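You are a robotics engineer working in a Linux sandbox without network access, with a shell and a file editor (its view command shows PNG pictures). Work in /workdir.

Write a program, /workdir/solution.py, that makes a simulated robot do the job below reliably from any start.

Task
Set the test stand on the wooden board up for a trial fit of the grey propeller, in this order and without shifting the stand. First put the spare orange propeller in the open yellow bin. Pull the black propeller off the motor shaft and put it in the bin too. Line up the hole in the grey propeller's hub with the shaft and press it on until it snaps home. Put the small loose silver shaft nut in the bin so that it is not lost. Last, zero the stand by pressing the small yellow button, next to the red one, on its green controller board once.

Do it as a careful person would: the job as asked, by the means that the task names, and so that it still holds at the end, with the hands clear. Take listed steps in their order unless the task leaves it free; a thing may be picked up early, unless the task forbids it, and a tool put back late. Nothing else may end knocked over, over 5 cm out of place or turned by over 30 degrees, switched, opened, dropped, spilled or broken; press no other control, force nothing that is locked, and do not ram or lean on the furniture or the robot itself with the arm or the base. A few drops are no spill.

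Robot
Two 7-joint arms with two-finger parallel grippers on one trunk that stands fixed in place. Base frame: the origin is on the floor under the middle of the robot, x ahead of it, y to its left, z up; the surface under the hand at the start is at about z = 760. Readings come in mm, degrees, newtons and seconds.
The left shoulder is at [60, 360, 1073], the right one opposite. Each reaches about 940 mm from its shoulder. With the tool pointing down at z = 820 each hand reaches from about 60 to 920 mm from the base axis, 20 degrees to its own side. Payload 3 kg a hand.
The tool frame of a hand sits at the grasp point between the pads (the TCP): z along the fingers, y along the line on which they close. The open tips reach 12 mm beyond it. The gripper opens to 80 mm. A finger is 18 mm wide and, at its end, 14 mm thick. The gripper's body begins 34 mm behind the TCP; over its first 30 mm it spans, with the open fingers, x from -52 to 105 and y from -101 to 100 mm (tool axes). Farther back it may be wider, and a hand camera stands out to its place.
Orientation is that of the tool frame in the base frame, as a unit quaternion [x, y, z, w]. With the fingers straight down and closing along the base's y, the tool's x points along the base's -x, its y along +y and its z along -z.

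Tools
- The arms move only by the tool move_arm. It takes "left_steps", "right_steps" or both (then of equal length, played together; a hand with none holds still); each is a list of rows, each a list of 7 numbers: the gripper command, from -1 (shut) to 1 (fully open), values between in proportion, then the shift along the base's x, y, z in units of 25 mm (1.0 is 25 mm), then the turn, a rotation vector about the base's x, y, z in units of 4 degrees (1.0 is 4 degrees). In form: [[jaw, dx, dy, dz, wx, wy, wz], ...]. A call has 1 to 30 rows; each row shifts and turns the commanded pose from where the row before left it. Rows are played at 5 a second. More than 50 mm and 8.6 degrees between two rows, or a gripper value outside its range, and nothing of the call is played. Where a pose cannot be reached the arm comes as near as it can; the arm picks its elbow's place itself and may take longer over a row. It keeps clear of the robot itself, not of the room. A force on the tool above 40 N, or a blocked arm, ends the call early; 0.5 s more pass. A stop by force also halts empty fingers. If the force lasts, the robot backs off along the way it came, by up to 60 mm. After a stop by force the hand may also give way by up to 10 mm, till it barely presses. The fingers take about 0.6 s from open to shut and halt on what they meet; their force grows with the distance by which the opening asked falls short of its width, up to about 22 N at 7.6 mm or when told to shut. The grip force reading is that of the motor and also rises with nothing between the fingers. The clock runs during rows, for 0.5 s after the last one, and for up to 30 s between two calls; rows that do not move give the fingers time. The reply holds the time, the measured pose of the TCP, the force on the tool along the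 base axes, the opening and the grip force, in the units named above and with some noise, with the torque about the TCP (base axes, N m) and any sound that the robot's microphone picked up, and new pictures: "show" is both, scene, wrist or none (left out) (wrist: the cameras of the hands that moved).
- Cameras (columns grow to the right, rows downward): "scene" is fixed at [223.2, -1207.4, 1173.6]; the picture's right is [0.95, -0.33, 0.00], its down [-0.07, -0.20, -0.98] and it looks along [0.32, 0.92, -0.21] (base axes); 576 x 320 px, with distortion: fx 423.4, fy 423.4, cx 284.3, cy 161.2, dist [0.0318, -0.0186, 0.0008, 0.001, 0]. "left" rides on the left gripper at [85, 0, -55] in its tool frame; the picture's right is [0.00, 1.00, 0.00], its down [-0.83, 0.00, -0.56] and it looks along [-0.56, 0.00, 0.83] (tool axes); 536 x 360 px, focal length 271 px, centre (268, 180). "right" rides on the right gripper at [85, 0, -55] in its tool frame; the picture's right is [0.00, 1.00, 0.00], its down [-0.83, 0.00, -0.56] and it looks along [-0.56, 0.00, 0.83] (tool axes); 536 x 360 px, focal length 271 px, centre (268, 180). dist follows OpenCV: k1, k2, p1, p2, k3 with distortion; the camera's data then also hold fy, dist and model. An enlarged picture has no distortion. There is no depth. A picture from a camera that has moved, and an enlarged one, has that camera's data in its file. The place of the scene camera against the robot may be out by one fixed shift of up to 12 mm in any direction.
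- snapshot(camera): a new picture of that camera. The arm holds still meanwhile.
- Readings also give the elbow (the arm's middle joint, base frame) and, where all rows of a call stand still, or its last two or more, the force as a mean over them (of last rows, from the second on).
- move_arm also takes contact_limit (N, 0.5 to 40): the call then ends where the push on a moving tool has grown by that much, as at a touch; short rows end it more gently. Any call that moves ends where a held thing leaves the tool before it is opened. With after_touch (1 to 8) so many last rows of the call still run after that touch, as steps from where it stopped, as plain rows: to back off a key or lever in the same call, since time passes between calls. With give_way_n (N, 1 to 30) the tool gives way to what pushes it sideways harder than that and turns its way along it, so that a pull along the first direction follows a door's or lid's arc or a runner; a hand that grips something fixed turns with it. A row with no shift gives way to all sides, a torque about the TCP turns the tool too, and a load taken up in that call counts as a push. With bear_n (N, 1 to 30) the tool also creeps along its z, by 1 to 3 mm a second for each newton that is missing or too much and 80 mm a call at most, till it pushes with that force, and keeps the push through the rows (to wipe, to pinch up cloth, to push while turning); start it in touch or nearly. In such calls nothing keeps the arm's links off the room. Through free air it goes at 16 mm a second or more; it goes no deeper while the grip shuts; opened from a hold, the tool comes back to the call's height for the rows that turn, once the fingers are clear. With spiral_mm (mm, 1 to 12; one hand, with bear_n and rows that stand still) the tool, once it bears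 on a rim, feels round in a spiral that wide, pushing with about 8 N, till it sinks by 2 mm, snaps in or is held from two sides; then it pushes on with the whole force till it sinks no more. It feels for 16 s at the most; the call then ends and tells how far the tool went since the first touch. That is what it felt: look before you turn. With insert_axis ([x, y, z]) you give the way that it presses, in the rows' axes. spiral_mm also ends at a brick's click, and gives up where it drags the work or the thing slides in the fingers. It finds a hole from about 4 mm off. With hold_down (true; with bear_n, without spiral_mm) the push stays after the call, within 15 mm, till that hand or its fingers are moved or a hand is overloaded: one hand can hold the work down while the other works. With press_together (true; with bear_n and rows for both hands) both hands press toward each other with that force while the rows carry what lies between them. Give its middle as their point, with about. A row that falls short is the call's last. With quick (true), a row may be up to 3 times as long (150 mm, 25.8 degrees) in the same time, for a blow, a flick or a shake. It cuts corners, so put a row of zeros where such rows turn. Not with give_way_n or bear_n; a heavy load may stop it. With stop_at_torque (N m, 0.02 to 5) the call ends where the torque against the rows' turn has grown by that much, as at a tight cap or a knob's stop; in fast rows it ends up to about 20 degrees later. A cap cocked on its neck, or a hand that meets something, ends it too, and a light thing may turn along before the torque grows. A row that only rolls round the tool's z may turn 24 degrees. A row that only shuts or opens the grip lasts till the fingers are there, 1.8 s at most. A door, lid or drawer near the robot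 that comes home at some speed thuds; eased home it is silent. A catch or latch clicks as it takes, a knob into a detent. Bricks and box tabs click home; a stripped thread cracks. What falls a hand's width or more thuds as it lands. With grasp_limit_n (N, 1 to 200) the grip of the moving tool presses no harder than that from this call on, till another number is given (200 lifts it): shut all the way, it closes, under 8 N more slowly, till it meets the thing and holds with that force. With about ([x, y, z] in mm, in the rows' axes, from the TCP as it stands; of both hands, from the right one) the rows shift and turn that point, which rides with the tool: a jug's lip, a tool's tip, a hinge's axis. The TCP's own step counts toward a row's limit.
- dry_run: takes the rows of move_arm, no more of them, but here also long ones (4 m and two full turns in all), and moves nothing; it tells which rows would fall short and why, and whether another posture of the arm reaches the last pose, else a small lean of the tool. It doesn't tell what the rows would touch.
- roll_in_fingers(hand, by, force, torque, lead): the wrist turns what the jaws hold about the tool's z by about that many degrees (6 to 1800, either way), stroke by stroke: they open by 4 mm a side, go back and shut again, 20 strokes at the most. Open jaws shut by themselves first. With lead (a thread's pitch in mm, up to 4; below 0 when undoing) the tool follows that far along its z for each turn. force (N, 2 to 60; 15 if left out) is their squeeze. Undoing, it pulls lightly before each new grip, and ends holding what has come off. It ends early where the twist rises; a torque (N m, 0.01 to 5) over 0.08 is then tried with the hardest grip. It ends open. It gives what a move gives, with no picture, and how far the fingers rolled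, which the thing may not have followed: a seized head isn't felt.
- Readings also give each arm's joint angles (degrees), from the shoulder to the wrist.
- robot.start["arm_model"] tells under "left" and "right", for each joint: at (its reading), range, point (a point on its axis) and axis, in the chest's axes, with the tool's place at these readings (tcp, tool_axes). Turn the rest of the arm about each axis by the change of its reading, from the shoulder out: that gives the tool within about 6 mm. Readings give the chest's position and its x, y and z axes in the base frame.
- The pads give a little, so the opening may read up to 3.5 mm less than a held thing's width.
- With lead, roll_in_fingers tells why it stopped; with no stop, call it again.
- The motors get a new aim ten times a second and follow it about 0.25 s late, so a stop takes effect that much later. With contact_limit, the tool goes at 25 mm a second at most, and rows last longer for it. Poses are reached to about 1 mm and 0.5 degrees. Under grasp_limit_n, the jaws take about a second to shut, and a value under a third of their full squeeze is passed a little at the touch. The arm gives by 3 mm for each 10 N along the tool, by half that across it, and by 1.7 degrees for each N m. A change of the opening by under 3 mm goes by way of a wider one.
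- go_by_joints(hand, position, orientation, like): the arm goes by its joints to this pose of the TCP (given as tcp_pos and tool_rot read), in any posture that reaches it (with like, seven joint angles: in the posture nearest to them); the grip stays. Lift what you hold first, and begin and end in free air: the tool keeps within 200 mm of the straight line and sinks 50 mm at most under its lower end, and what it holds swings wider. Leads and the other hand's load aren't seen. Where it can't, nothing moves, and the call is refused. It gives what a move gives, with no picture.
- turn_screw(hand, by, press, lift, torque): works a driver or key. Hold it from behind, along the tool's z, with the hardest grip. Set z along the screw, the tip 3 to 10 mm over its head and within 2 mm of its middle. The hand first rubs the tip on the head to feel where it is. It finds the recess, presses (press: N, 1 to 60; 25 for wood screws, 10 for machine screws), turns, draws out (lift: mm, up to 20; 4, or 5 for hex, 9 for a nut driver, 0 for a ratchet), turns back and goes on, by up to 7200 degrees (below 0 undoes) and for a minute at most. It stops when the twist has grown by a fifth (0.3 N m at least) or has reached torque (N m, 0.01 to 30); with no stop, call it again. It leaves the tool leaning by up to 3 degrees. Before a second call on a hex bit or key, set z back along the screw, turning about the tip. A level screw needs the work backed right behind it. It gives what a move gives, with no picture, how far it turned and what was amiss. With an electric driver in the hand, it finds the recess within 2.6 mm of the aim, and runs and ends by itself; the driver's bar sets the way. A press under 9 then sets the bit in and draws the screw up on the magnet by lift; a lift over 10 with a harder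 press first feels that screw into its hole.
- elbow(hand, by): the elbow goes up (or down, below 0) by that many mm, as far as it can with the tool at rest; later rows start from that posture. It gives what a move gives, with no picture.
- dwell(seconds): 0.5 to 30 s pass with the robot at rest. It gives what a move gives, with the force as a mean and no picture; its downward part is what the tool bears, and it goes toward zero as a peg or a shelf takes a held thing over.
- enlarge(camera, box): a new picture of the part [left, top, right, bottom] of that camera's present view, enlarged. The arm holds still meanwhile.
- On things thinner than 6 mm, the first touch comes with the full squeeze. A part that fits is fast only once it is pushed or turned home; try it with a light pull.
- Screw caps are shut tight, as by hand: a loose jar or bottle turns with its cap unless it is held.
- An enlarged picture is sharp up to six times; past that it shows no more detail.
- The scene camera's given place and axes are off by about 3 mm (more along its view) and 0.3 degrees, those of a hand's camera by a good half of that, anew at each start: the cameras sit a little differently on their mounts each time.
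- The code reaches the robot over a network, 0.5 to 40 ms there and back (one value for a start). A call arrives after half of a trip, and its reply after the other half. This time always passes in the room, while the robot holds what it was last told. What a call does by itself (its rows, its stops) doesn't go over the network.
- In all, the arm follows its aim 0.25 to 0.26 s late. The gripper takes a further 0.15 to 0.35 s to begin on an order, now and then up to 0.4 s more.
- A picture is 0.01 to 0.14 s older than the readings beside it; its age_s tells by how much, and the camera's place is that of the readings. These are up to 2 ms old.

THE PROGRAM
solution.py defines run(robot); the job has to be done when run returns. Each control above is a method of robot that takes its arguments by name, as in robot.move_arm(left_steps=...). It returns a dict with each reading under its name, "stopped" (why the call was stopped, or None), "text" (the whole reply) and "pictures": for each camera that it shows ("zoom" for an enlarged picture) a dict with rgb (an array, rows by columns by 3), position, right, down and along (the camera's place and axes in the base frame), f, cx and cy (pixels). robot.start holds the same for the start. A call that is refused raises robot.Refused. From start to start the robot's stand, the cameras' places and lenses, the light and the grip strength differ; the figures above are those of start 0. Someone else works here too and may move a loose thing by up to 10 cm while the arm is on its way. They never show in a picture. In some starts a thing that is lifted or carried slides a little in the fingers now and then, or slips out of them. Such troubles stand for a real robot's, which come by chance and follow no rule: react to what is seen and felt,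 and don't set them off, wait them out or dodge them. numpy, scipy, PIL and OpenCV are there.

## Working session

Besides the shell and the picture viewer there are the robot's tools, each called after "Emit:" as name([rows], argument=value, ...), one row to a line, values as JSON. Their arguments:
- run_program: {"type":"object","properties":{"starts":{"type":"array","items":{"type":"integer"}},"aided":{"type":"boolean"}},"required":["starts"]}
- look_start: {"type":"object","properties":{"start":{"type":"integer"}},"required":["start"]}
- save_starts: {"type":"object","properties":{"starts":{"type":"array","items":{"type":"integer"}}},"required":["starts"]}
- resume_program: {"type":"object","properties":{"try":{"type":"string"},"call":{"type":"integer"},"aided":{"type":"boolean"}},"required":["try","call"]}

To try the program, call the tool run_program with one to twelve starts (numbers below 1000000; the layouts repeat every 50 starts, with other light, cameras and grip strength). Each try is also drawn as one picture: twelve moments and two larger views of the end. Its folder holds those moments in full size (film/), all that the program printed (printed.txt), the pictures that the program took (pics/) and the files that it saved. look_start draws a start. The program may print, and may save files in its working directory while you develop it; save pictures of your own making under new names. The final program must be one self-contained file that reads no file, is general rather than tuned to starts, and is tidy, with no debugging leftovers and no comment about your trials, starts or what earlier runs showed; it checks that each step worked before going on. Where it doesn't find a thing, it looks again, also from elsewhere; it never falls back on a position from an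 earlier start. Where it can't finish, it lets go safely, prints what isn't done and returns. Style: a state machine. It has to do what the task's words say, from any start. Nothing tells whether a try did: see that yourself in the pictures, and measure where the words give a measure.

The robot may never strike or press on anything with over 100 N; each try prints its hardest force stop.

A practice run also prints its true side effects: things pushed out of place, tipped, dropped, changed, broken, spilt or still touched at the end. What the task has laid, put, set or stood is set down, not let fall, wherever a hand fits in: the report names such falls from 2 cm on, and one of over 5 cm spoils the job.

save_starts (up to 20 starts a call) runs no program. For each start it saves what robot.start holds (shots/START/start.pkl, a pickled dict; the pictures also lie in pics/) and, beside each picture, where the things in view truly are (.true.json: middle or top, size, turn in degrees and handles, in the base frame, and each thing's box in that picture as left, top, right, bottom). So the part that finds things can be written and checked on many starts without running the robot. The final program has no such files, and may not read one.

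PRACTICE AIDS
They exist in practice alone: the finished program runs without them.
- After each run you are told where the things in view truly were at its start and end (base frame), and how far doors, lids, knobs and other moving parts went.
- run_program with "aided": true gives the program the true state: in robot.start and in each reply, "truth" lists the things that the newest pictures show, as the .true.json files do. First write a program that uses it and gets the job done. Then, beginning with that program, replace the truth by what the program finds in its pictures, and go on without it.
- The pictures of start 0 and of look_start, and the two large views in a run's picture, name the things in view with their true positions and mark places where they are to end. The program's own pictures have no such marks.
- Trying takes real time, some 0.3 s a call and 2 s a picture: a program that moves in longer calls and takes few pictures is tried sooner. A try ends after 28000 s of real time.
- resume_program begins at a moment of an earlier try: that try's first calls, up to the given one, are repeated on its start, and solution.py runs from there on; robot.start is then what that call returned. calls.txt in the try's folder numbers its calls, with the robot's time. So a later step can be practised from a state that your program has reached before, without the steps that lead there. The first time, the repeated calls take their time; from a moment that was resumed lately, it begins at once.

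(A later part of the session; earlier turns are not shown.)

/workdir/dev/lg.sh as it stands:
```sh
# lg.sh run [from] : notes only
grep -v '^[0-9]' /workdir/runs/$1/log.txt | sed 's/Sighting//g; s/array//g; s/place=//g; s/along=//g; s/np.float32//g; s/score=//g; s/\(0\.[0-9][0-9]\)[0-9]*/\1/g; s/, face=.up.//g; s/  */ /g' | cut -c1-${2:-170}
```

```bash
cd /workdir; cat dev/src/d_job.py
```

```text
# ---------------------------------------------------------------- the job

NUT = "shaft nut"
GRIP_LEAN = 35
HUB_IN_HAND = np.array([-4.8, 0.0, 10.3])  # picked off the table
HUB_OFF_SHAFT = np.array([-3.4, 0.0, 5.2])  # pulled off the shaft, where the fingers can go deeper
HUB_AXES = np.array([[cos(GRIP_LEAN), 0, sin(GRIP_LEAN)], [0, 1, 0], [sin(GRIP_LEAN), 0, -cos(GRIP_LEAN)]])
PINCH_INSET = 16
PINCH_HEIGHT = BIN_HEIGHT - 30  # as low as the hand goes over the bin's rim
SEATED = FLANGE + HUB_LENGTH / 2
STEPS = {"orange": "the orange propeller is not in the bin", "black": "the black propeller is not in the bin",
         "grey": "the grey propeller is not on the shaft", "nut": "the shaft nut is not in the bin",
         "zero": "the stand is not zeroed"}


def box_gap(points, middle, along, low, high):
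    """The least distance from points to a box that is turned along a direction; below 0 inside."""
    local = (points - middle) @ np.column_stack([along, np.cross(UP, along), UP])
    return float(np.maximum(np.subtract(low, local), local - np.array(high)).max(axis=-1).min())


class Job:
    """The state machine. Each state is a method that returns the name of the next state."""

    def __init__(self, robot):
        self.arms = Arm(robot, "left"), Arm(robot, "right")
        self.undone = list(STEPS)
        self.kind = ORANGE
        self.seen = {}
        self.bin = self.motor = self.board = self.blade = self.button = self.press_heading = None
        self.on_shaft = BLACK
        self.hub_in_hand, self.hub_lean = HUB_IN_HAND, GRIP_LEAN

    def run(self):
        state, troubles = "survey", 0
        while state != "finish":
            step = self.undone[0]
            note(">>>>", state, step)  #DBG
            try:
                state = getattr(self, state)()
            except (Trouble, self.arm.robot.Refused) as trouble:
                print(f"{state}: {trouble}")
                troubles += 1
                state = "recover" if troubles <= 6 else "finish"
            if step not in self.undone:
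                troubles = 0
        self.finish()

    def next_step(self):
        """The state in which the first step that is still open begins."""
        if not self.undone:
            return "finish"
        if self.bin is None or self.motor is None:
            return "survey"
        step = self.undone[0]
        self.kind = {"orange": ORANGE, "black": BLACK}.get(step, GREY)
        if step == "black" and self.on_shaft is BLACK:
            return "measure_shaft"
        return {"nut": "fetch_nut", "zero": "find_button"}.get(step, "fetch_propeller")

    def step_done(self):
        self.undone.pop(0)
        return self.next_step()

    # ------------------------------------------------------------ choosing arms and poses

    def other(self, arm):
        return self.arms[arm is self.arms[0]]

    def nearest_first(self, point):
        return sorted(self.arms, key=lambda arm: length(point - arm.shoulder))

    def use(self, arm):
        self.other(arm).park()
        self.arm = arm
        return arm

    def clearance(self, p, R):
        """How far the hand in this pose stays from the bin and the stand."""
        points = p + HAND @ R.T
        gaps = [100.0]
        if self.bin:
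            size = np.array([BIN_LENGTH / 2, BIN_WIDTH / 2, BIN_HEIGHT])
            gaps.append(box_gap(points, self.bin.place, self.bin.along, -size, size))
        if self.motor:
            boxes = [((-75, -22, -120), (15, 22, 20)), ((-220, -170, -120), (-15, 170, -75))]
            boxes += [((-5, -108, -108), (10, 108, 108))] if self.on_shaft else []
            gaps += [box_gap(points, self.motor.place, self.motor.along, *box) for box in boxes]
        return min(gaps)

    def in_bin(self, point):
        size = np.array([BIN_LENGTH / 2, BIN_WIDTH / 2, BIN_HEIGHT])
        return box_gap(point, self.bin.place, self.bin.along, -size, size) < 0

    def free_spots(self, along, span, nearest):
        """Places on the table beside the bin for a propeller that lies along a direction, the most open first."""
        things = [thing.place + thing.along * s * (GREY.span if name == GREY.name else NUT_LENGTH)
                  for name, thing in self.seen.items() if name in (GREY.name, NUT) and name not in (a.load for a in self.arms)
                  for s in np.linspace(-0.5, 0.5, 9)]
        inward = np.cross(UP, self.bin.along) * -np.sign(self.bin.place[1])
        spots = [self.bin.place + inward * aside - self.bin.along * 15 for aside in range(nearest, 441, 20)]
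        return sorted(spots, key=lambda spot: -min([75] + [
            length(at_height(spot + along * s * span - thing, 0)) for thing in things for s in np.linspace(-0.5, 0.5, 9)]))

    # ------------------------------------------------------------ looking

    def overhead(self, target, height, zoom=1, arms=None):
        """A picture from straight above the target, or from as near to that as an arm gets."""
        for slant in (0, 15, 30):
            for arm in arms or self.nearest_first(target):
                outward = arm.outward(target)
                for side in (-X, turn(UP, 90 * arm.side) @ outward, turn(UP, 25 * arm.side) @ outward):
                    R = turn(np.cross(outward, UP), slant) @ lean(side, UP, CAMERA_TILT)
                    p = arm.station(target, height, R)
                    way = arm.way(p, R, CLEAR_HEIGHT)
                    if arm.comfortable(p, R) and self.clearance(p, R) > 15 and self.use(arm).reaches(way):
                        arm.follow(way)
                        return arm.look(target, zoom)
        return None

    def table_views(self, hint):
        """Pictures of the table with the point that they look at: from above the hint, then from all over."""
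        targets = [at_height(hint, TABLE)] if hint is not None else []
        targets += [np.array([x, y, TABLE]) for x in (580, 400, 760) for y in (-180, 180, -450, 450)]
        for target in targets:
            view = self.overhead(target, 420)
            if view:
                yield view, target

    def locate_bin(self, rough):
        for _ in range(3):
            view = self.overhead(rough.place, 400, arms=[self.nearest_first(rough.place)[0]])
            found = view and find_bin(view, rough.place, 260)
            if not found:
                break
            if found.score > 0.9 and length(found.place - rough.place) < 30:
                self.bin = found
                return view
            rough = found
        self.bin = None
        raise Trouble("the bin was not found")

    def locate_motor(self):
        """Looks ahead for the stand's green board and the motor beside it, then measures the motor from above."""
        for x, y in ((560, -170), (560, 170), (640, -350), (640, 350), (440, -60), (440, 60)):
            arm = self.use(self.arms[y < 0])
            arm.travel(np.array([x, y, TABLE + 346]), DOWNWARD)
            view = arm.look()
            for board in spot_boards(view):
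                rough = min(length(board.place - a.shoulder) for a in self.arms) < 950 and spot_motor(view, board.place)
                found = rough and self.measure_motor(rough)
                if found:
                    self.motor, self.board = found, board.place
                    return
        raise Trouble("the test stand was not found")

    def measure_motor(self, rough):
        bell = rough.place - 27 * rough.along
        view = self.overhead(bell, 220, 2)
        if view is None:
            return None
        rough = fit_motor(view, bell, 20, bearing(rough.along) + np.arange(-12, 12.1, 2), 1)
        bell = rough.place - 27 * rough.along
        found = fit_motor(self.arm.look(bell, 3), bell, 5, bearing(rough.along) + np.arange(-3, 3.1, 0.5), 0.3)
        note("motor", found)  #DBG
        return found if found.score > 0.62 else None

    def locate_propeller(self, kind):
        """Where the propeller lies now, confirmed from close by."""
        def close_look(rough):
            view = self.overhead(at_height(rough.place, TABLE + 6), 250, arms=self.picking_arms(rough.place))
            found = view and find_propeller(view, kind, rough.place, 110)
            note("close look", found)  #DBG
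            return found if found and found.score > 0.62 else None

        last = self.seen.get(kind.name)
        found = last and close_look(last)
        if not found:
            for view, target in self.table_views(last and last.place):
                rough = find_propeller(view, kind, target, 260)
                found = rough and close_look(rough)
                if found:
                    break
            else:
                raise Trouble(f"the {kind.name} was not found")
        self.seen[kind.name] = found
        return found

    def locate_nut(self):
        def close_look(rough):
            view = self.overhead(at_height(rough.place, TABLE + NUT_RADIUS), 180, 2)
            found = [nut for nut in find_nuts(view, rough.place, 60) if nut.score > 0.75] if view else []
            note("close look", found)  #DBG
            return found[0] if found else None

        last = self.seen.get(NUT)
        found = last and close_look(last)
        if not found:
            for view, target in self.table_views(last and last.place):
                found = next(filter(None, map(close_look, self.likely_nuts(view, target)[:3])), None)
                if found:
                    break
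            else:
                raise Trouble("the shaft nut was not found")
        self.seen[NUT] = found
        return found

    def likely_nuts(self, view, target, reach=300):
        return [nut for nut in find_nuts(view, target, reach) if nut.place[0] > 280 and self.clearance(nut.place, DOWNWARD) > -30]

    # ------------------------------------------------------------ states

    def survey(self):
        for arm in sorted(self.arms, key=lambda arm: arm.p[1] * arm.side, reverse=True):
            arm.park()
        rough_bin = None
        for count, (view, target) in enumerate(self.table_views(None)):
            for kind in (ORANGE, GREY):
                found = kind.name not in self.seen and find_propeller(view, kind, target, 260)
                if found and found.score > 0.56:
                    self.seen[kind.name] = found
            nuts = self.likely_nuts(view, target)
            if nuts and (NUT not in self.seen or nuts[0].score > self.seen[NUT].score):
                self.seen[NUT] = nuts[0]
            found = find_bin(view, target, 350)
            if found and (rough_bin is None or found.score > rough_bin.score):
                rough_bin = found
            if count and rough_bin:
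                break
        else:
            raise Trouble("the bin was not found")
        note(self.seen)  #DBG
        self.locate_bin(rough_bin)
        if self.motor is None:
            self.locate_motor()
        return self.next_step()

    def fetch_propeller(self):
        kind = self.kind
        for _ in range(4):
            found = self.locate_propeller(kind)
            if self.in_bin(found.place):
                if kind is GREY:
                    raise Trouble("the grey propeller lies in the bin")
                return self.step_done()
            arm, R = self.pick_pose(found)
            arm.jaw = 32 / 40 - 1
            arm.travel(at_height(found.place - R @ HUB_IN_HAND, TABLE + 60), R, TABLE + 190)
            near = fit_propeller(arm.look(), kind, found)
            note("near", near)  #DBG
            if near and length(near.place - found.place) < 8 and abs(near.along @ found.along) > cos(5):
                break
        else:
            raise Trouble(f"the {kind.name} does not lie still")
        R = lean(near.along * np.sign(near.along @ R[:, 0]), UP, GRIP_LEAN)
        self.reach_down(at_height(near.place, TABLE + HUB_LENGTH / 2) - R @ HUB_IN_HAND, R)
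        if not arm.grip(kind.name, 8, 15.5):
            raise Trouble(f"the fingers missed the {kind.name}'s hub")
        self.hub_in_hand = arm.R.T @ (at_height(near.place, TABLE + HUB_LENGTH / 2) - arm.p) * [1, 0, 1]
        self.hub_lean = GRIP_LEAN
        inhand(self, kind.name, "picked")  #DBG
        arm.go(arm.aim[0] + 50 * UP, step=20)
        return "fit_propeller" if kind is GREY else "hand_over"

    def picking_arms(self, place):
        return [self.shaft_arm()] if self.kind is GREY else self.nearest_first(place)

    def pick_pose(self, found):
        """An arm and an orientation that take a lying propeller by its hub."""
        for arm in self.picking_arms(found.place):
            sides = sorted((found.along, -found.along), key=lambda side: side @ (X - 0.7 * arm.side * Y))
            for side in sides:
                R = lean(side, UP, GRIP_LEAN)
                p = found.place - R @ HUB_IN_HAND
                if self.clearance(p, R) > 3 and arm.comfortable(p, R) and self.use(arm).reaches(arm.way(p, R, TABLE + 190)):
                    return arm, R
        raise Trouble(f"no hand gets at the {self.kind.name}")

    def reach_down(self, p, R):
        """Lowers the open fingers till they feel the table, and lifts them just clear of it."""
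        arm = self.arm
        arm.settle(p + 9 * UP, R, step=15)
        if arm.go(p - 8 * UP, step=2, contact_limit=3) or arm.p[2] > p[2] + 4:
            raise Trouble("the fingers did not meet the table where it should be")
        arm.settle(at_height(p, arm.p[2] + 1))

    def hand_over(self):
        """Passes the propeller to the other hand, which takes a blade's tip so that it can hang down into the bin."""
        giver, taker, span = self.arm, self.other(self.arm), self.kind.span
        swing = turn(UP, 48 * giver.side)
        along, normal, across = swing @ -X, swing @ unit([0, giver.side, 1]), swing @ unit([0, giver.side, -1])
        giving = lean(along, normal, GRIP_LEAN)
        taking = lean(along, -across, -math.degrees(math.asin((PINCH_HEIGHT - 9) / (span - PINCH_INSET))) - 2)
        for spot in self.free_spots(along, span, 300):
            hub = spot + 100 * UP
            hold = hub - giving @ self.hub_in_hand
            pinch = hub + along * (span / 2 - PINCH_INSET) - 5 * taking[:, 2]
            approach = taker.way(pinch - 70 * across, taking, CLEAR_HEIGHT) + [(pinch - 30 * across, taking)]
            if giver.comfortable(hold, giving) and giver.reaches(giver.way(hold, giving, TABLE + 150)):
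                break
        self.seen[self.kind.name] = Sighting(spot, along, 0)
        giver.travel(hold, giving, TABLE + 150)
        giver.settle(hold)
        taker.jaw = 36 / 40 - 1
        taker.follow(approach)
        giver.play([giver.row()])
        inhand(self, self.kind.name, "giving")  #DBG
        taker.settle(pinch, step=10)
        if not taker.grip(self.kind.name, 0.6, 16):
            raise Trouble("the second hand missed the blade")
        giver.jaws(32)
        giver.go(giver.aim[0] + 50 * normal, step=15)
        self.use(taker)
        inhand(self, self.kind.name, "taken")  #DBG
        return "lay_in_bin"

    def lay_in_bin(self):
        arm, span = self.arm, self.kind.span
        along = turn(UP, 200 if arm.side > 0 else 24) @ self.bin.along
        stretch = math.sqrt((span - PINCH_INSET) ** 2 - (PINCH_HEIGHT - 9) ** 2)
        p = self.bin.place - along * (stretch / 2 - 6) + PINCH_HEIGHT * UP
        arm.travel(p + 25 * UP, lean(-along, UP, 0))
        self.seen[self.kind.name] = Sighting(self.bin.place, along, 0)
        inhand(self, self.kind.name, "over bin")  #DBG
        arm.go(p, step=3, contact_limit=12)
        inhand(self, self.kind.name, "down")  #DBG
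        if arm.p[2] > p[2] + 6:
            raise Trouble(f"the {self.kind.name} does not go down into the bin")
        arm.jaws(14)
        return "check_bin"

    def check_bin(self):
        view = self.locate_bin(self.bin)
        found = find_propeller(view, self.kind, self.bin.place, 70, TABLE + BIN_FLOOR)
        note("in bin", found)  #DBG
        return self.step_done() if found and self.in_bin(found.place) else "fetch_propeller"

    def shaft_arm(self):
        """The arm on the side that the shaft points to."""
        return self.arms[int(self.motor.along[1] < 0)]

    def shaft_pose(self, ahead, aside=(0, 0)):
        """The hand's pose with the hub that it holds ahead of its seat, and aside along and across the blades."""
        axis = self.motor.along
        R = lean(-self.blade, axis, self.hub_lean)
        return self.motor.place + (SEATED + ahead) * axis + aside[0] * self.blade + aside[1] * R[:, 1] - R @ self.hub_in_hand, R

    def measure_shaft(self):
        """Looks down the shaft for its end and for the way the black propeller's blades stand."""
        arm, axis = self.use(self.shaft_arm()), self.motor.along
        level = np.cross(UP, axis)
        self.blade, self.hub_in_hand = unit(UP + level * np.sign(level @ X)), HUB_OFF_SHAFT
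        arm.jaw = 32 / 40 - 1
        arm.travel(*self.shaft_pose(85, (34, 0)))
        hub = find_shaft_tip(arm.look(self.motor.place, 3), self.motor.place, axis)
        blade = None if hub is None else find_blades(arm.look(), hub, axis)
        if blade is None:
            self.motor = None
            raise Trouble("the black propeller was not seen on the shaft")
        note("shaft", hub - self.motor.place, blade)  #DBG
        self.motor.place, self.blade = hub, blade * np.sign(blade @ self.blade)
        return "pull_propeller"

    def pull_propeller(self):
        arm, axis = self.arm, self.motor.along
        arm.go(*self.shaft_pose(35))
        hub = find_shaft_tip(arm.look(self.motor.place, 3), self.motor.place, axis)
        if hub is not None:
            note("shaft", hub - self.motor.place)  #DBG
            self.motor.place = (self.motor.place + hub) / 2
        arm.go(*self.shaft_pose(14), step=10)
        if not arm.settle(*self.shaft_pose(0), step=4, contact_limit=4):
            raise Trouble("the fingers met something on their way to the hub")
        if not arm.grip(BLACK.name, 11, 15.5):
            raise Trouble("the fingers missed the black propeller's hub")
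        self.seen[BLACK.name] = Sighting(self.motor.place + 40 * axis, self.blade, 0)
        self.on_shaft = None
        arm.go(arm.p + 30 * axis, step=3)
        inhand(self, BLACK.name, "pulled")  #DBG
        arm.go(arm.aim[0] + 40 * axis + 30 * UP)
        return "hand_over"

    def fit_propeller(self):
        arm, axis = self.arm, self.motor.along
        self.seen[GREY.name] = Sighting(arm.p, X, 0)
        arm.travel(*self.shaft_pose(70, (38, 25)), TABLE + 170)
        hub = find_flange(arm.look(self.motor.place, 3), self.motor.place, axis)
        note("flange", hub if hub is None else hub - self.motor.place)  #DBG
        if hub is None:
            raise Trouble("the bare shaft was not seen")
        self.motor.place = hub
        arm.go(*self.shaft_pose(30))
        self.measure_held_hub()
        seat = self.shaft_pose(0)[0]
        arm.settle(*self.shaft_pose(17.5), step=6, within=0.6)
        arm.play([arm.row()] * 5, bear_n=4, spiral_mm=2.5, insert_axis=[float(v) for v in -axis])
        note("inserted", (arm.p - seat) @ axis)  #DBG
        if "snap" not in arm.heard:
            raise Trouble("the grey propeller did not snap home")
        self.on_shaft = GREY
        arm.jaws(32)
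        arm.go(arm.p + 35 * axis, step=8)
        return "check_fit"

    def measure_held_hub(self):
        """Corrects the hub's place and tilt in the hand by a close look at it."""
        arm = self.arm
        view = arm.look(arm.p + arm.R @ self.hub_in_hand, 4)
        shift, tilt, clarity = fit_hub(view, arm.p + arm.R @ self.hub_in_hand, HUB_AXES @ arm.R.T)
        self.hub_in_hand, self.hub_lean = self.hub_in_hand + shift @ HUB_AXES, GRIP_LEAN + tilt
        note("held hub", shift, tilt, clarity)  #DBG
        inhand(self, GREY.name, "before fit")  #DBG
        if clarity < 0.3 or abs(tilt) > 9 or self.hub_in_hand[0] < -8.5 or self.hub_in_hand[2] > 13.5:
            raise Trouble("the grey propeller has slid too far in the fingers")

    def check_fit(self):
        arm = self.arm
        arm.go(*self.shaft_pose(70, (34, 0)))
        if blades_on_shaft(arm.look(self.motor.place, 3), self.motor.place, self.motor.along, self.blade):
            return self.step_done()
        self.on_shaft = None
        raise Trouble("the grey propeller did not stay on the shaft")

    def fetch_nut(self):
        for _ in range(4):
            found = self.locate_nut()
            if self.in_bin(found.place):
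                return self.step_done()
            arm = self.use(self.nearest_first(self.bin.place)[0])
            side = found.along * np.sign(found.along @ (0.5 * arm.side * Y - X))
            R = lean(side, UP, 0)
            arm.jaw = 30 / 40 - 1
            arm.travel(at_height(found.place, TABLE + 45), R)
            near = find_nuts(arm.look(found.place, 2), found.place, 20)
            note("near", near)  #DBG
            if near and length(near[0].place - found.place) < 6:
                break
        else:
            raise Trouble("the shaft nut does not lie still")
        self.reach_down(at_height(near[0].place, TABLE + 12), R)
        if not arm.grip(NUT, 5, 15):
            raise Trouble("the fingers missed the shaft nut")
        return "put_nut"

    def put_nut(self):
        """Leans the hand so that its body fits between the bin's walls, and sets the nut down beside the propellers."""
        arm = self.arm
        side = np.cross(UP, self.bin.along) * arm.side
        p = self.bin.place + 50 * side + 27 * UP
        arm.travel(p + 130 * UP, lean(side, UP, GRIP_LEAN), TABLE + 200)
        arm.go(p, step=5, contact_limit=4)
        inhand(self, "spinner nut", "down")  #DBG
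        if arm.p[2] > p[2] + 20:
            raise Trouble("the hand does not go down into the bin")
        arm.jaws(20)
        arm.go(arm.p + 150 * UP, step=15)
        return "check_nut"

    def check_nut(self):
        """The nut was felt till its release in the bin; if a propeller hides it there, it must not be on the table."""
        spot = self.arm.p
        view = self.overhead(at_height(spot, TABLE), 300, 2)
        if not (view and nut_in_bin(view, spot)):
            note("nut not seen in bin")  #DBG
            view = self.overhead(at_height(self.seen[NUT].place, TABLE), 300)
            if view and any(nut.score > 0.8 for nut in self.likely_nuts(view, self.seen[NUT].place, 100)):
                return "fetch_nut"
        return self.step_done()

    def press_pose(self, target, toward):
        """The pose that puts a spot near one corner of the shut fingertips on target, with that corner lowest."""
        for slant in range(23, 29):
            R = frame(heading(toward) * sin(slant) - UP * cos(slant), heading(toward + 68 * self.arm.side))
            p = target - R @ [-4, -11 * np.sign(R[:, 1] @ heading(toward)), 12]
            if self.arm.stretch(p - 4 * UP, R) < FULL_STRETCH - 5:
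                break
        return p, R

    def find_button(self):
        """Finds the yellow cap beside the red one and fixes its place from three sides."""
        arm = self.use(self.nearest_first(self.board)[0])
        arm.jaw = -1
        middle, outward = at_height(self.board, TABLE + 25), arm.outward(self.board)
        p, R = self.press_pose(middle, bearing(outward) - 8 * arm.side)
        arm.travel(p + 170 * UP - 30 * outward + 30 * at_height(R[:, 0], 0), R, TABLE + 260)
        view = arm.look(middle, 2)
        caps = find_buttons(view, middle, 60)
        if caps is None:
            self.motor = None
            raise Trouble("the yellow button was not found")
        yellow, red = caps
        rays = [view.ray_to(yellow)]
        self.press_heading = bearing(red - yellow) + 41 * arm.side
        p, R = self.press_pose(yellow, self.press_heading)
        for shift in (105 * UP - 90 * outward + 30 * at_height(R[:, 0], 0), 28 * UP):
            arm.follow([(at_height(p + shift, p[2] + 105), R), (p + shift, R)])
            view = arm.look(yellow, 4)
            caps = find_buttons(view, yellow, 25)
            if caps is None:
                raise Trouble("the yellow button went out of sight")
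            rays.append(view.ray_to(caps[0]))
        middle, miss = meet(rays)
        self.button = view.onto(view.pixel(caps[0]), middle) + 0.8 * UP
        note("button", self.button, middle, miss)  #DBG
        if miss > 1.5 or length(self.button - yellow) > 10:
            raise Trouble("the looks at the yellow button disagree")
        return "press_button"

    def press_button(self):
        """Dips the fingertip a little deeper each time, so that the button clicks once and is let go at once."""
        arm, dip = self.arm, 6
        p, R = self.press_pose(self.button, self.press_heading)
        arm.settle(p + (dip + 3) * UP, R, step=8, within=0.7)
        for _ in range(24):
            stopped = not arm.play([arm.row(-(dip + 0.6) * UP), arm.row(dip * UP)])
            if "click" in arm.heard:
                note("click at", arm.p - p - dip * UP)  #DBG
                self.leave_button()
                return self.step_done()
            if stopped or arm.p[2] < p[2] + dip - 7:
                break
        self.leave_button()
        raise Trouble("the yellow button did not click")

    def leave_button(self):
        arm = self.arm
        arm.follow([(arm.p + 30 * UP, arm.R), (arm.p + 200 * UP - 60 * arm.outward(arm.p), arm.R)])

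    def recover(self):
        """Draws both hands back and lays down whatever they still hold."""
        for arm in sorted(self.arms, key=lambda arm: arm.load is not None):
            self.withdraw(arm)
        for arm in self.arms:
            if arm.load:
                self.lay_down(self.use(arm))
        return self.next_step()

    def withdraw(self, arm):
        if arm.parked:
            return
        if not arm.load:
            arm.jaws(max(arm.width, 24))
        at_shaft = self.motor and length(arm.p - self.motor.place) < 60
        arm.go(arm.p + (45 * self.motor.along if at_shaft else -25 * arm.R[:, 2]), step=6)
        if not arm.load:
            arm.park()

    def lay_down(self, arm):
        name = arm.load
        slant = 0 if name == NUT else GRIP_LEAN if arm.width > 5 else -20
        for spot in self.free_spots(X, GREY.span, 230):
            for side in (-X, X):
                R = lean(side, UP, slant)
                if arm.comfortable(spot + 15 * UP, R) and self.clearance(spot + 15 * UP, R) > 10:
                    arm.travel(spot + 45 * UP, R, TABLE + 190)
                    arm.go(spot, step=3, contact_limit=3)
                    self.seen[name] = Sighting(spot, X, 0)
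                    arm.jaws(30)
                    arm.go(arm.p + 60 * UP, step=15)
                    return
        raise Trouble(f"there is no place for the {name}")

    def finish(self):
        for _ in range(3):
            try:
                self.recover()
                for arm in self.arms:
                    arm.park()
                break
            except (Trouble, self.arm.robot.Refused) as trouble:
                print(f"finish: {trouble}")
        print("Not done: " + "; ".join(STEPS[step] for step in self.undone) if self.undone else "All steps are done.")


def run(robot):
    Job(robot).run()
```

```bash
cd /workdir; cat dev/src/b_see.py dev/src/c_stand.py dev/src/dbg.py
```

```text
# ---------------------------------------------------------------- loose things

@dataclass(frozen=True)
class Propeller:
    name: str
    span: float
    chord: float
    shade: tuple


ORANGE = Propeller("orange propeller", 178, 18.6, (1.72, 0.56, 0.66))
GREY = Propeller("grey propeller", 203, 16.6, (1.78, 0.04, 0.04))
BLACK = Propeller("black propeller", 215, 18.0, (1.36, 0.06, 0.06))
HUB_RADIUS, HUB_LENGTH, HOLE_RADIUS = 6.9, 9.0, 2.55
NUT_RADIUS, NUT_LENGTH = 5.0, 13.0
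BIN_LENGTH, BIN_WIDTH, BIN_HEIGHT, BIN_FLOOR = 235.0, 150.0, 125.0, 4.0


@dataclass
class Sighting:
    """Where a thing lies, the direction of its length and how well it matched."""
    place: np.ndarray
    along: np.ndarray
    score: float
    face: str = "up"


def shades(rgb):
    """Brightness, red over green and green over blue, all as logarithms."""
    logs = np.log(rgb.astype(np.float32) + 8)
    return np.dstack([0.35 * logs.mean(axis=2), logs[..., 0] - logs[..., 1], logs[..., 1] - logs[..., 2]])


def magnitude(image):
    return np.sqrt(np.einsum("...k,...k", image, image))


def summit(scores):
    """The best score of a map, with its column and row to a fraction of a cell."""
    _, best, _, (column, row) = cv2.minMaxLoc(scores)
    padded = np.pad(scores, 1, mode="reflect")
    lines = padded[row + 1, column:column + 3], padded[row:row + 3, column + 1]
    dx, dy = ((c - a) / max(4 * b - 2 * a - 2 * c, 1e-9) for a, b, c in lines)
    return best, column + dx, row + dy


def match(plan, image, template):
    """Slides a template over an image that is centred on the plan; gives the best mean product and its place."""
    template = (template / np.abs(template).sum()).astype(np.float32)
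    scores = cv2.matchTemplate(image.astype(np.float32), template, cv2.TM_CCORR)
    score, column, row = summit(scores)
    return score, plan.point(plan.half + column - scores.shape[1] // 2, plan.half + row - scores.shape[0] // 2)


def peaks(scores, least, apart):
    """Local maxima of a map as (score, column, row), best first."""
    top = (scores >= cv2.dilate(scores, np.ones((apart, apart)))) & (scores > least)
    return sorted(((scores[row, column], column, row) for row, column in np.argwhere(top)), reverse=True)


def distinct(sightings, apart, count):
    """The best few sightings that lie apart from each other."""
    kept = []
    for sighting in sorted(sightings, key=lambda s: -s.score):
        if len(kept) < count and all(length(sighting.place - other.place) > apart for other in kept):
            kept.append(sighting)
    return kept


def spot_propellers(view, kind, middle, reach):
    """Places where two blades of the right shade and length stand out on all sides."""
    def beside(image, x, y=0):
        return np.roll(image, (-round(y / 2), -round(x / 2)), (0, 1))

    found = []
    for angle in range(0, 180, 5):
        plan = Plan(view, middle, reach + 0.6 * kind.span, 2, heading(angle), heading(angle + 90))
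        shade = shades(plan.rgb)
        strip, patch = cv2.blur(shade, (int(kind.span / 6), 3)), cv2.blur(shade, (7, 3))
        seen = cv2.blur(plan.seen.astype(np.float32), (int(kind.span / 6), 5)) > 0.5
        stand_out = np.minimum(magnitude(strip - beside(strip, 0, 16)), magnitude(strip - beside(strip, 0, -16)))
        blade = (stand_out - np.maximum(magnitude(strip - np.float32(kind.shade)) - 0.2, 0)) * seen
        ends = [np.minimum(beside(blade, 0.3 * end), 1.5 * magnitude(beside(strip, 0.3 * end) - beside(patch, 0.58 * end)))
                for end in (-kind.span, kind.span)]
        scores = np.sqrt(np.maximum(ends[0], 0) * np.maximum(ends[1], 0)) * (np.hypot(plan.x, plan.y) < reach)
        found += [Sighting(plan.point(column, row), plan.ex, score) for score, column, row in peaks(scores, 0.08, 15)[:4]]
    return distinct(found, 30, 5)


def outline(kind, x, y, face):
    """Signed distance to a propeller's edge as seen from above; x runs along it, y to its left."""
    share = np.abs(x) / (kind.span / 2)
    if face == "edge":
        middle, half = 0, np.interp(share, [0, 0.4, 1], [3, 3.5, 1])
    else:
        stations = [0.1, 0.2, 0.3, 0.5, 0.7, 0.9, 1.0]
        middle = np.interp(share, stations, [0, 0.4, 1, 1.9, 1.1, -0.8, -1.4]) * np.sign(x) * (-1 if face == "up" else 1)
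        half = np.interp(share, stations, [0.36, 0.45, 0.71, 1, 0.97, 0.67, 0.2]) * kind.chord / 2
    blades = np.maximum(np.abs(y - middle) - half, np.abs(x) - kind.span / 2)
    hub = np.maximum(np.abs(x) - HUB_RADIUS, np.abs(y) - HUB_LENGTH / 2) if face == "edge" else np.hypot(x, y) - HUB_RADIUS
    return np.minimum(blades, hub)


def fit_propeller(view, kind, rough):
    """Fits the propeller's outline near a rough sighting; the score is the share of it that agrees."""
    slack = 40
    plan = Plan(view, rough.place, kind.span / 2 + 6 + slack / 2, 0.5, rough.along, np.cross(UP, rough.along))
    shade = shades(plan.rgb)
    near = plan.seen & (np.abs(plan.y) < 30)
    core = near & (np.abs(plan.y) < 2.5) & (np.abs(np.abs(plan.x) - 0.28 * kind.span) < kind.span / 10)
    if core.sum() < 200:
        return None
    ground, own = np.median(shade[near], axis=0), np.median(shade[core], axis=0)
    if length(own - kind.shade) > 0.4 or length(own - ground) < 0.1:
        return None
    likeness = (shade - ground) @ unit(own - ground)
    level = max(np.percentile(likeness[core], 25), 0.5 * length(own - ground))
    likeness = (np.clip((likeness / level - 0.36) / 0.2, -1, 1) * plan.seen)[plan.half - 70:plan.half + 71]
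    x, y = (ticks[plan.half - 48:plan.half + 49, slack:-slack] for ticks in (plan.x, plan.y))
    fits = []
    for face in ("up", "down", "edge"):
        for angle in np.arange(-6, 6.1, 0.75):
            edge = outline(kind, x * cos(angle) + y * sin(angle), y * cos(angle) - x * sin(angle), face)
            score, place = match(plan, likeness, -np.tanh(edge) * (edge < 4))
            fits.append(Sighting(place, turn(UP, angle) @ plan.ex, score, face))
    best = max(fits, key=lambda fit: fit.score)
    contrast, hole = find_hole(view, at_height(best.place, rough.place[2] + 3), UP, 4)
    if contrast > 0.15:
        best.place = at_height(hole, rough.place[2])
    return best if best.score > 0.45 else None


def find_hole(view, middle, normal, reach):
    """The dark bore in a light hub's face near middle, and its contrast."""
    ex = unit(np.cross(normal, view.axes[1]))
    plan = Plan(view, middle, reach + HUB_RADIUS, 0.2, ex, np.cross(normal, ex))
    radius = np.hypot(plan.x, plan.y)[int(reach * 5):-int(reach * 5), int(reach * 5):-int(reach * 5)]
    bore, face = radius < HOLE_RADIUS, (radius > HOLE_RADIUS) & (radius < HUB_RADIUS - 2)
    return match(plan, np.log(plan.rgb.mean(axis=2) + 8), face / face.sum() - bore / bore.sum())


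def fit_hub(view, middle, axes):
    """Fits the rim and both ends of the bore to a held hub, seen a little from the side of its first axis.

    The axes run along the blades, across them and out of the hub's face. Gives the shift from
    middle along them, the tilt about the second one, and how clearly the weakest edge shows.
    """
    light = np.log(view.rgb.mean(axis=2, dtype=np.float32) + 8)

    def edge(centres, radius, angles, blur):
        smooth = cv2.GaussianBlur(light, (0, 0), blur)
        slope = np.dstack([cv2.Sobel(smooth, -1, 1, 0), cv2.Sobel(smooth, -1, 0, 1)]) * blur
        ring = np.column_stack([np.cos(np.radians(angles)), np.sin(np.radians(angles))]) @ axes[:2]
        pixels = view.pixel(centres[:, None] + radius * ring)
        normals = pixels - view.pixel(centres[:, None])
        across = (cv2.remap(slope, pixels.astype(np.float32), None, cv2.INTER_LINEAR) * normals).sum(axis=2)
        across = np.abs(across) / magnitude(normals)
        return (across / (across + 0.6)).mean(axis=1)

    face = expected = middle + axes[2] * HUB_LENGTH / 2
    sight = unit(face - view.origin)
    for counts, steps, blur in (((32, 5, 4), (0.25, 0.25, 2), 2.5), ((5, 5, 8), (0.06, 0.06, 0.3), 1.2)):
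        ticks = [np.arange(-count, count + 1) * step for count, step in zip(counts, steps)]
        faces = face + np.stack(np.meshgrid(*ticks), -1).reshape(-1, 3) @ np.array([axes[0], axes[1], sight])
        bore, rim = edge(faces, HOLE_RADIUS, np.arange(0, 360, 10), blur), edge(faces, HUB_RADIUS, np.r_[-40:41:8, 120:241:6], blur)
        best = np.argmax(bore + rim)
        face = faces[best]
    note("face", axes @ (face - expected), bore[best], rim[best])  #DBG
    depth = (face - expected) @ axes[2]
    if abs(depth) < 2.5:  # less than the picture tells about depth
        face = face - sight * depth / (sight @ axes[2])
    tilts = np.arange(-5, 14, 0.25)
    outward = np.column_stack([np.sin(np.radians(tilts)), 0 * tilts, np.cos(np.radians(tilts))]) @ axes
    far_end = edge(face - outward * HUB_LENGTH, HOLE_RADIUS, np.arange(150, 211, 5), 1.2)
    tilt = np.argmax(far_end)
    shift = axes @ (face - outward[tilt] * HUB_LENGTH / 2 - middle)
    return shift, tilts[tilt], min(bore[best], rim[best], far_end[tilt] - 0.25)


def find_propeller(view, kind, middle, reach, floor=TABLE):
    fits = (fit_propeller(view, kind, rough) for rough in spot_propellers(view, kind, at_height(middle, floor + 6), reach))
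    return max(filter(None, fits), key=lambda fit: fit.score, default=None)


def blobs(mask):
    """Outlines of a mask's regions, largest first."""
    contours, _ = cv2.findContours(mask.astype(np.uint8), cv2.RETR_EXTERNAL, cv2.CHAIN_APPROX_NONE)
    return sorted(contours, key=cv2.contourArea, reverse=True)


def find_bin(view, middle, reach):
    """The rectangle round the largest yellow region, at the height of the rim; the score is 1 for a true fit."""
    plan = Plan(view, at_height(middle, TABLE + BIN_HEIGHT), reach, 1)
    _, red, green = np.moveaxis(shades(plan.rgb), 2, 0)
    yellow = (plan.seen & (green - red > 0.42) & (red > -0.12) & (red < 0.36)).astype(np.uint8)
    regions = blobs(cv2.morphologyEx(yellow, cv2.MORPH_OPEN, np.ones((3, 3))))
    if not regions or cv2.contourArea(cv2.convexHull(regions[0])) < 0.2 * BIN_LENGTH * BIN_WIDTH:
        return None
    centre, size, angle = cv2.minAreaRect(regions[0])
    along = heading(angle if size[0] > size[1] else angle + 90)
    misfit = max(abs(max(size) - BIN_LENGTH), abs(min(size) - BIN_WIDTH))
    return Sighting(at_height(plan.point(*centre), TABLE), along if along @ X > 0 else -along, 1 - misfit / 100)


def background(plan):
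    """The shades of a plan without its small things."""
    coarse = cv2.resize(np.clip(plan.rgb, 0, 255).astype(np.uint8), None, fx=0.25, fy=0.25, interpolation=cv2.INTER_AREA)
    return shades(cv2.resize(cv2.medianBlur(coarse, 15), plan.rgb.shape[1::-1]))


def nut_in_bin(view, middle):
    """Whether a speck of the nut's size breaks the bin's smooth floor; there the nut mirrors the yellow."""
    plan = Plan(view, at_height(middle, TABLE + BIN_FLOOR + NUT_RADIUS), 60, 0.5)
    differs = ((magnitude(shades(plan.rgb) - background(plan)) > 0.12) & plan.seen).astype(np.uint8)
    solid = cv2.morphologyEx(cv2.morphologyEx(differs, cv2.MORPH_CLOSE, np.ones((7, 7))), cv2.MORPH_OPEN, np.ones((9, 9)))
    sizes = (np.array(cv2.minAreaRect(region)[1]) * plan.step for region in blobs(solid))
    return any(size.min() > 6 and size.max() < 22 for size in sizes)


def find_nuts(view, middle, reach):
    """Lone, light and colourless spots as long as the nut; its flanks mirror the ground and may be missing."""
    step = 0.5
    plan = Plan(view, at_height(middle, TABLE + NUT_RADIUS + 1), reach + 15, step)
    shade = shades(plan.rgb)
    ground = background(plan)
    tint, own_tint = ground[..., 1:].sum(axis=2), shade[..., 1:].sum(axis=2)
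    differs = np.where(tint > 0.2, own_tint < 0.7 * tint, (shade - ground)[..., 0] > 0.2) & plan.seen
    mask = cv2.morphologyEx(differs.astype(np.uint8), cv2.MORPH_CLOSE, np.ones((5, 5)))
    sight = view.origin - plan.middle
    blur = 1.5 * length(sight) / view.f
    expected = NUT_LENGTH + 2 * NUT_RADIUS * (length(sight) / sight[2] - 1)
    found = []
    for region in blobs(cv2.morphologyEx(mask, cv2.MORPH_OPEN, np.ones((3, 3)))):
        centre, size, _ = cv2.minAreaRect(region)
        short, long = min(size) * step, max(size) * step
        if not (3.5 < short < 2 * NUT_RADIUS + 3 + blur and 8.3 < long < expected + 3 + blur):
            continue
        apart = np.hypot(plan.x - (centre[0] - plan.half) * step, plan.y - (centre[1] - plan.half) * step)
        around = (apart > long / 2 + 3) & (apart < long / 2 + 6)
        own = shade[apart < 3].mean(axis=0)
        if own[0] > 1.62 and length(own[1:]) < 0.35 and mask[around].mean() < 0.15 and plan.seen[around].mean() > 0.7:
            moments = cv2.moments(region)
            angle = math.degrees(math.atan2(2 * moments["mu11"], moments["mu20"] - moments["mu02"])) / 2
            found.append(Sighting(plan.point(*centre), heading(angle), 1 - abs(long - expected) / 10))
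    return distinct(found, 10, 6)


# ---------------------------------------------------------------- the test stand

AXIS_HEIGHT = 114.0
SHAFT_TIP, FLANGE = 12.0, -3.2  # along the shaft, from the hub's place
BUTTON_SPACING = 13.0
WHITE, SILVER, COPPER, DARK = (1.87, 0.04, 0.06), (1.81, 0.05, 0.07), (1.68, 0.42, 0.5), (1.42, 0.05, 0.03)
# From the rear: start and end along the axis (0 is the hub's middle), radius at both, shade.
MOTOR = [(-42, -38.5, 12, 12, (1.7, 0.08, 0.1)), (-38.5, -33.5, 10, 13, COPPER), (-33.5, -21, 14, 14, SILVER),
         (-21, -19.5, 14, 14, COPPER), (-19.5, -15, 14, 6, COPPER), (-15, -11.3, 3.5, 3.5, COPPER),
         (-11.3, -5, 5.8, 5.8, SILVER), (-5, -3.2, 6.7, 6.7, SILVER), (-3.2, 5.8, 6.7, 6.7, DARK),
         (5.8, SHAFT_TIP, 2.4, 2.4, SILVER)]
MOUNT = [(-67, -42, 17.7, (1.75, 0.06, 0.08), -15), (-67, -42, 17.7, WHITE, 15.5), (-61.5, -48.5, 6.5, (1.7, 0.04, 0.06), 15.5)]


def draw_motor(plan, view, hub, axis, reach):
    """The motor and its mount as they would show on a plan that is centred on hub, and where they are."""
    size = int(reach / plan.step)
    image, mask = np.zeros((2 * size + 1, 2 * size + 1, 3), np.float32), np.zeros((2 * size + 1,) * 2, np.uint8)
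    left = np.cross(UP, axis)
    ring = np.array([left * cos(angle) + UP * sin(angle) for angle in range(0, 360, 15)])
    parts = [(np.vstack([start * axis + near * ring, end * axis + far * ring]), shade) for start, end, near, far, shade in MOTOR]
    block = [(np.array([s * axis + t * left + z * UP for s in (start, end) for t in (-half, half) for z in (low, 15.5)]), shade)
             for start, end, half, shade, low in MOUNT]
    from_front = (view.origin - hub) @ axis > -30
    for points, shade in block + parts if from_front else parts[::-1] + block:
        rays = hub + points - view.origin
        flat = view.origin + rays * ((hub - view.origin)[2] / rays[:, 2:]) - plan.middle
        corners = cv2.convexHull(np.round((flat @ np.array([plan.ex, plan.ey]).T / plan.step + size) * 16).astype(np.int32))
        cv2.fillConvexPoly(image, corners, shade, cv2.LINE_8, 4)
        cv2.fillConvexPoly(mask, corners, 1, cv2.LINE_8, 4)
    return image, mask


def correlate(image, template, mask):
    """Normalised correlation of a masked template; flat regions score low."""
    weight = (mask / mask.sum()).astype(np.float32)
    centred = (template - (template * weight[..., None]).sum(axis=(0, 1))) * mask[..., None]
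    product = cv2.matchTemplate(image, centred * weight[..., None], cv2.TM_CCORR)
    spread = cv2.matchTemplate(magnitude(image) ** 2, weight, cv2.TM_CCORR)
    for channel in cv2.split(image):
        spread -= cv2.matchTemplate(channel, weight, cv2.TM_CCORR) ** 2
    own = (magnitude(centred) ** 2 * weight).sum()
    return 2 * product / (np.maximum(spread, 0) + own)


def slopes(image, blur):
    """How strongly an image changes along its columns and along its rows, from 0 to 1."""
    smooth = cv2.GaussianBlur(image, (0, 0), blur)
    return np.dstack([np.tanh(magnitude(cv2.Sobel(smooth, -1, *way)) * blur * 2.5) for way in ((1, 0), (0, 1))])


def fit_motor(view, middle, reach, angles, step):
    """The best match of the motor model near middle; gives the hub's place and the shaft's direction."""
    middle = at_height(middle, TABLE + AXIS_HEIGHT)
    mean = float(np.mean(angles))
    plan = Plan(view, middle, reach + 70, step, heading(mean), heading(mean + 90))
    image = shades(plan.rgb) * plan.seen[..., None] + np.float32(SILVER) * ~plan.seen[..., None]
    fits = []
    for angle in angles:
        axis = heading(angle)
        model, mask = draw_motor(plan, view, middle + 27 * axis, axis, 70)
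        scores = correlate(image, model, mask)
        if step < 0.5:
            edges = slopes(model, 1) ** 2
            scores = (scores + cv2.matchTemplate(slopes(image, 1.5), edges / edges.sum(), cv2.TM_CCORR)) / 2
        score, column, row = summit(scores)
        bell = plan.point(plan.half + column - scores.shape[1] // 2, plan.half + row - scores.shape[0] // 2)
        fits.append(Sighting(bell + 27 * axis, axis, score))
    return max(fits, key=lambda fit: fit.score)


def light_green(shade):
    return (shade[..., 0] > 1.62) & (shade[..., 1] < -0.04) & (shade[..., 2] > 0.1) & (shade[..., 2] < 0.55)


def spot_boards(view):
    """Middles of light green circuit boards."""
    plan = Plan(view, view.onto(view.centre, UP * (TABLE + 20)), 420, 2)
    green = cv2.GaussianBlur((light_green(shades(plan.rgb)) & plan.seen).astype(np.float32), (0, 0), 10)
    return [Sighting(plan.point(column, row), X, score) for score, column, row in peaks(green, 0.08, 41)[:3]]


def spot_motor(view, board):
    """Tries the motor model on the copper-coloured patches round a circuit board."""
    plan = Plan(view, at_height(board, TABLE + AXIS_HEIGHT), 200, 2)
    shade = shades(plan.rgb)
    copper = np.exp(-(magnitude(shade - np.float32(COPPER)) / 0.22) ** 2) * plan.seen
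    light = np.exp(-(magnitude(shade - np.float32(WHITE)) / 0.2) ** 2) * plan.seen
    patches = (cv2.GaussianBlur(copper, (0, 0), 3) - cv2.GaussianBlur(copper, (0, 0), 12)) * cv2.GaussianBlur(light, (0, 0), 12)
    patches *= np.hypot(plan.x, plan.y) < 170
    fits = [fit_motor(view, plan.point(column, row), 20, range(0, 360, 10), 2) for _, column, row in peaks(patches, 0.003, 15)[:5]]
    return max((fit for fit in fits if fit.score > 0.55), key=lambda fit: fit.score, default=None)


def facing(view, middle, axis, reach, step):
    """The plan of a plane across the shaft."""
    return Plan(view, middle, reach, step, np.cross(UP, axis), UP)


def find_disc(plan, image, radius, surround):
    """A round patch that is higher in image than the ring about it; gives the difference and its middle."""
    size = int(surround / plan.step)
    apart = np.hypot(*np.mgrid[-size:size + 1, -size:size + 1]) * plan.step
    disc, ring = apart < radius, (apart > radius) & (apart < surround)
    contrast, place = match(plan, image, disc / disc.sum() - ring / ring.sum())
    return 2 * contrast, place


def find_shaft_tip(view, hub, axis):
    """The hub's middle, from the bright end of the shaft in the black hub."""
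    plan = facing(view, hub + SHAFT_TIP * axis, axis, 13, 0.15)
    contrast, tip = find_disc(plan, np.log(plan.rgb.mean(axis=2) + 8), 2.4, 4.5)
    return tip - SHAFT_TIP * axis if contrast > 0.3 else None


def tint(plan):
    return np.clip(shades(plan.rgb)[..., 1:].sum(axis=2), 0.2, 0.8)


def find_flange(view, hub, axis):
    """The hub's middle, from the colourless flange in front of the copper bell."""
    plan = facing(view, hub + FLANGE * axis, axis, 16, 0.15)
    contrast, flange = find_disc(plan, -tint(plan), HUB_RADIUS, 9)
    return flange - FLANGE * axis if contrast > 0.25 else None


def along_blades(plan, image, angle, near, far):
    """The mean of image on a line through the plan's middle."""
    ahead, aside = plan.x * cos(angle) + plan.y * sin(angle), plan.y * cos(angle) - plan.x * sin(angle)
    return image[(np.abs(aside) < 2) & (np.abs(ahead) > near) & (np.abs(ahead) < far) & plan.seen].mean()


def find_blades(view, hub, axis):
    """The direction of the black propeller's upper blade: the middle of the darkest line through the hub."""
    plan = facing(view, hub + 2 * axis, axis, 90, 0.7)
    light = np.log(plan.rgb.mean(axis=2) + 8)
    angles = np.arange(0, 180, 2)
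    levels = np.array([along_blades(plan, light, angle, 9, 90) for angle in angles])
    depth = np.median(levels) - levels.min()
    if depth < 0.35:
        return None
    weights = np.maximum(levels.min() + depth / 2 - levels, 0)
    angle = np.degrees(np.angle(weights @ np.exp(2j * np.radians(angles)))) / 2 % 180
    return plan.ex * cos(angle) + plan.ey * sin(angle)


def blades_on_shaft(view, hub, axis, blade):
    """Whether colourless blade roots cover the copper bell on both sides of the hub."""
    plan = facing(view, hub, axis, 14, 0.3)
    angle = math.degrees(math.atan2(blade @ plan.ey, blade @ plan.ex))
    levels = [along_blades(plan, tint(plan), angle + change, 8, 10.5) for change in range(-45, 135, 15)]
    return min(levels[:7]) < 0.33 and max(levels) > 0.55


def find_buttons(view, middle, reach):
    """The yellow and the red cap, a button's spacing apart on green, on the level of middle."""
    plan = Plan(view, middle, reach, 0.25)
    shade = shades(plan.rgb)
    green = cv2.blur(((shade[..., 1] < -0.02) & (shade[..., 2] > 0.05)).astype(np.float32), (81, 81))

    def caps(colour):
        spots = cv2.GaussianBlur(colour, (0, 0), 4) - cv2.GaussianBlur(colour, (0, 0), 12)
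        return [(score, plan.point(column, row)) for score, column, row in peaks(spots * plan.seen * (green > 0.25), 0.06, 17)[:12]]

    yellows = caps(np.clip(shade[..., 2] - 1.5 * np.maximum(shade[..., 1] - 0.15, 0), 0.2, 0.9))
    reds = caps(np.clip(shade[..., 1] - np.maximum(shade[..., 2] - 0.1, 0), 0.1, 0.7))
    pairs = [(first * second, yellow, red) for first, yellow in yellows for second, red in reds
             if abs(length(yellow - red) - BUTTON_SPACING) < 2]
    return max(pairs, key=lambda pair: pair[0])[1:] if pairs else None
import pickle, builtins
np.set_printoptions(precision=1,suppress=True,linewidth=220)
_log=open('log.txt','w')
def note(*a): builtins.print(*a,file=_log,flush=True)
def log(arm,r,n,opt):
    note('%.0f'%r['t'],arm.name,n,arm.p,'F',arm.force,'w',arm.width,'J',np.round(r[arm.name+'_joint angles']).astype(int),arm.heard,arm.stop[:90],opt or '')
def truth(r,name):
    for t in r.get('truth',[]):
        if t['name']==name: return t
def keep(name,view):
    pickle.dump(view.__dict__,open(name+'.pkl','wb')); cv2.imwrite(name+'.png',view.rgb[:,:,::-1]); return view
def inhand(job,name,tag):
    A=job.arm
    if 'truth' not in A.robot.start: return
    t=truth(A.robot.snapshot(camera=A.name),name)
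    note('   TRUE',name,tag,t and (A.R.T@(np.array(t['centre'])-A.p),t['centre'],t['yaw'],t['tilt'],t['foot_top_z']),'believed',job.hub_in_hand)
```

```bash
cd /workdir; ls runs/030_start4 runs/030_start4/film; cat runs/030_start4/printed.txt; bash dev/lg.sh 030_start4 200
```

```text
runs/030_start4:
calls.txt
film
film.png
log.txt
pics
printed.txt
solution.py

runs/030_start4/film:
00_0s.png
01_24s.png
02_49s.png
03_62s.png
04_86s.png
05_99s.png
06_131s.png
07_151s.png
08_185s.png
09_209s.png
10_247s.png
11_270s.png
hand_over: the black propeller slipped out of the left hand
fetch_propeller: no hand gets at the black propeller
fetch_propeller: no hand gets at the black propeller
fetch_propeller: no hand gets at the black propeller
fetch_propeller: no hand gets at the black propeller
fetch_propeller: no hand gets at the black propeller
fetch_propeller: no hand gets at the black propeller
Not done: the black propeller is not in the bin; the grey propeller is not on the shaft; the shaft nut is not in the bin; the stand is not zeroed
>>>> survey orange
{'orange propeller': (([ 549.6, -269.7, 766. ]), ([0., 1., 0.]), 0.72), 'grey propeller': (([579.5, -50.3, 766. ]), ([ 1., -0., 0.]), 0.86), 'shaft nut': (([ 644.5, -170.2, 766. ]), ([ 1., -0., 0.]), 
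motor (([811.6, -96.3, 874. ]), ([-0.7, 0.7, 0. ]), 0.73)
>>>> fetch_propeller orange
close look (([ 549.4, -269.9, 766. ]), ([-0., 1., 0.]), 0.73)
near (([ 550.2, -270.1, 766. ]), ([0., 1., 0.]), 0.75)
 TRUE orange propeller picked (([-4.7, -0.1, 9.3]), [550.0, -270.0, 765.0], -90.0, 0, [760.0, 770.0]) believed [-4.8 -0. 9.8]
>>>> hand_over orange
 TRUE orange propeller giving (([-5.9, 0.1, 8.5]), [536.0, -201.0, 860.0], 132.0, 45, [849.0, 871.0]) believed [-4.8 -0. 9.8]
 TRUE orange propeller taken (([-60.8, 0.8, 46.1]), [535.0, -201.0, 860.0], 132.0, 28, [850.0, 871.0]) believed [-4.8 -0. 9.8]
>>>> lay_in_bin orange
 TRUE orange propeller over bin (([-59.9, -1.2, 46.5]), [552.0, 181.0, 834.0], 19.0, 75, [775.0, 892.0]) believed [-4.8 -0. 9.8]
 TRUE orange propeller down (([-61.6, -1.7, 44.5]), [551.0, 182.0, 811.0], 18.0, 75, [755.0, 867.0]) believed [-4.8 -0. 9.8]
>>>> check_bin orange
in bin (([562.2, 177.6, 770. ]), ([0.9, 0.4, 0. ]), 0.81)
>>>> measure_shaft black
shaft [-1.3 -1.4 0.5] [0.5 0.5 0.7]
>>>> pull_propeller black
shaft [-0.6 -0.6 -0.5]
 TRUE black propeller pulled (([-4.5, 0.9, 5.7]), [789.0, -78.0, 874.0], -134.0, 90, [797.0, 952.0]) believed [-3.4 0. 5.2]
>>>> hand_over black
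>>>> recover black
>>>> fetch_propeller black
close look None
close look (([ 672.3, -164.6, 766. ]), ([0.7, 0.7, 0. ]), 0.68, face='down')
>>>> recover black
>>>> fetch_propeller black
close look (([ 672.3, -164.8, 766. ]), ([0.7, 0.7, 0. ]), 0.68, face='down')
>>>> recover black
>>>> fetch_propeller black
close look (([ 672.3, -164.4, 766. ]), ([0.7, 0.7, 0. ]), 0.68, face='down')
>>>> recover black
>>>> fetch_propeller black
close look (([ 672.2, -164.3, 766. ]), ([0.7, 0.7, 0. ]), 0.68, face='down')
>>>> recover black
>>>> fetch_propeller black
close look (([ 672.3, -164.7, 766. ]), ([0.7, 0.7, 0. ]), 0.68, face='down')
>>>> recover black
>>>> fetch_propeller black
close look (([ 672.3, -164.4, 766. ]), ([0.7, 0.7, 0. ]), 0.64, face='down')
```

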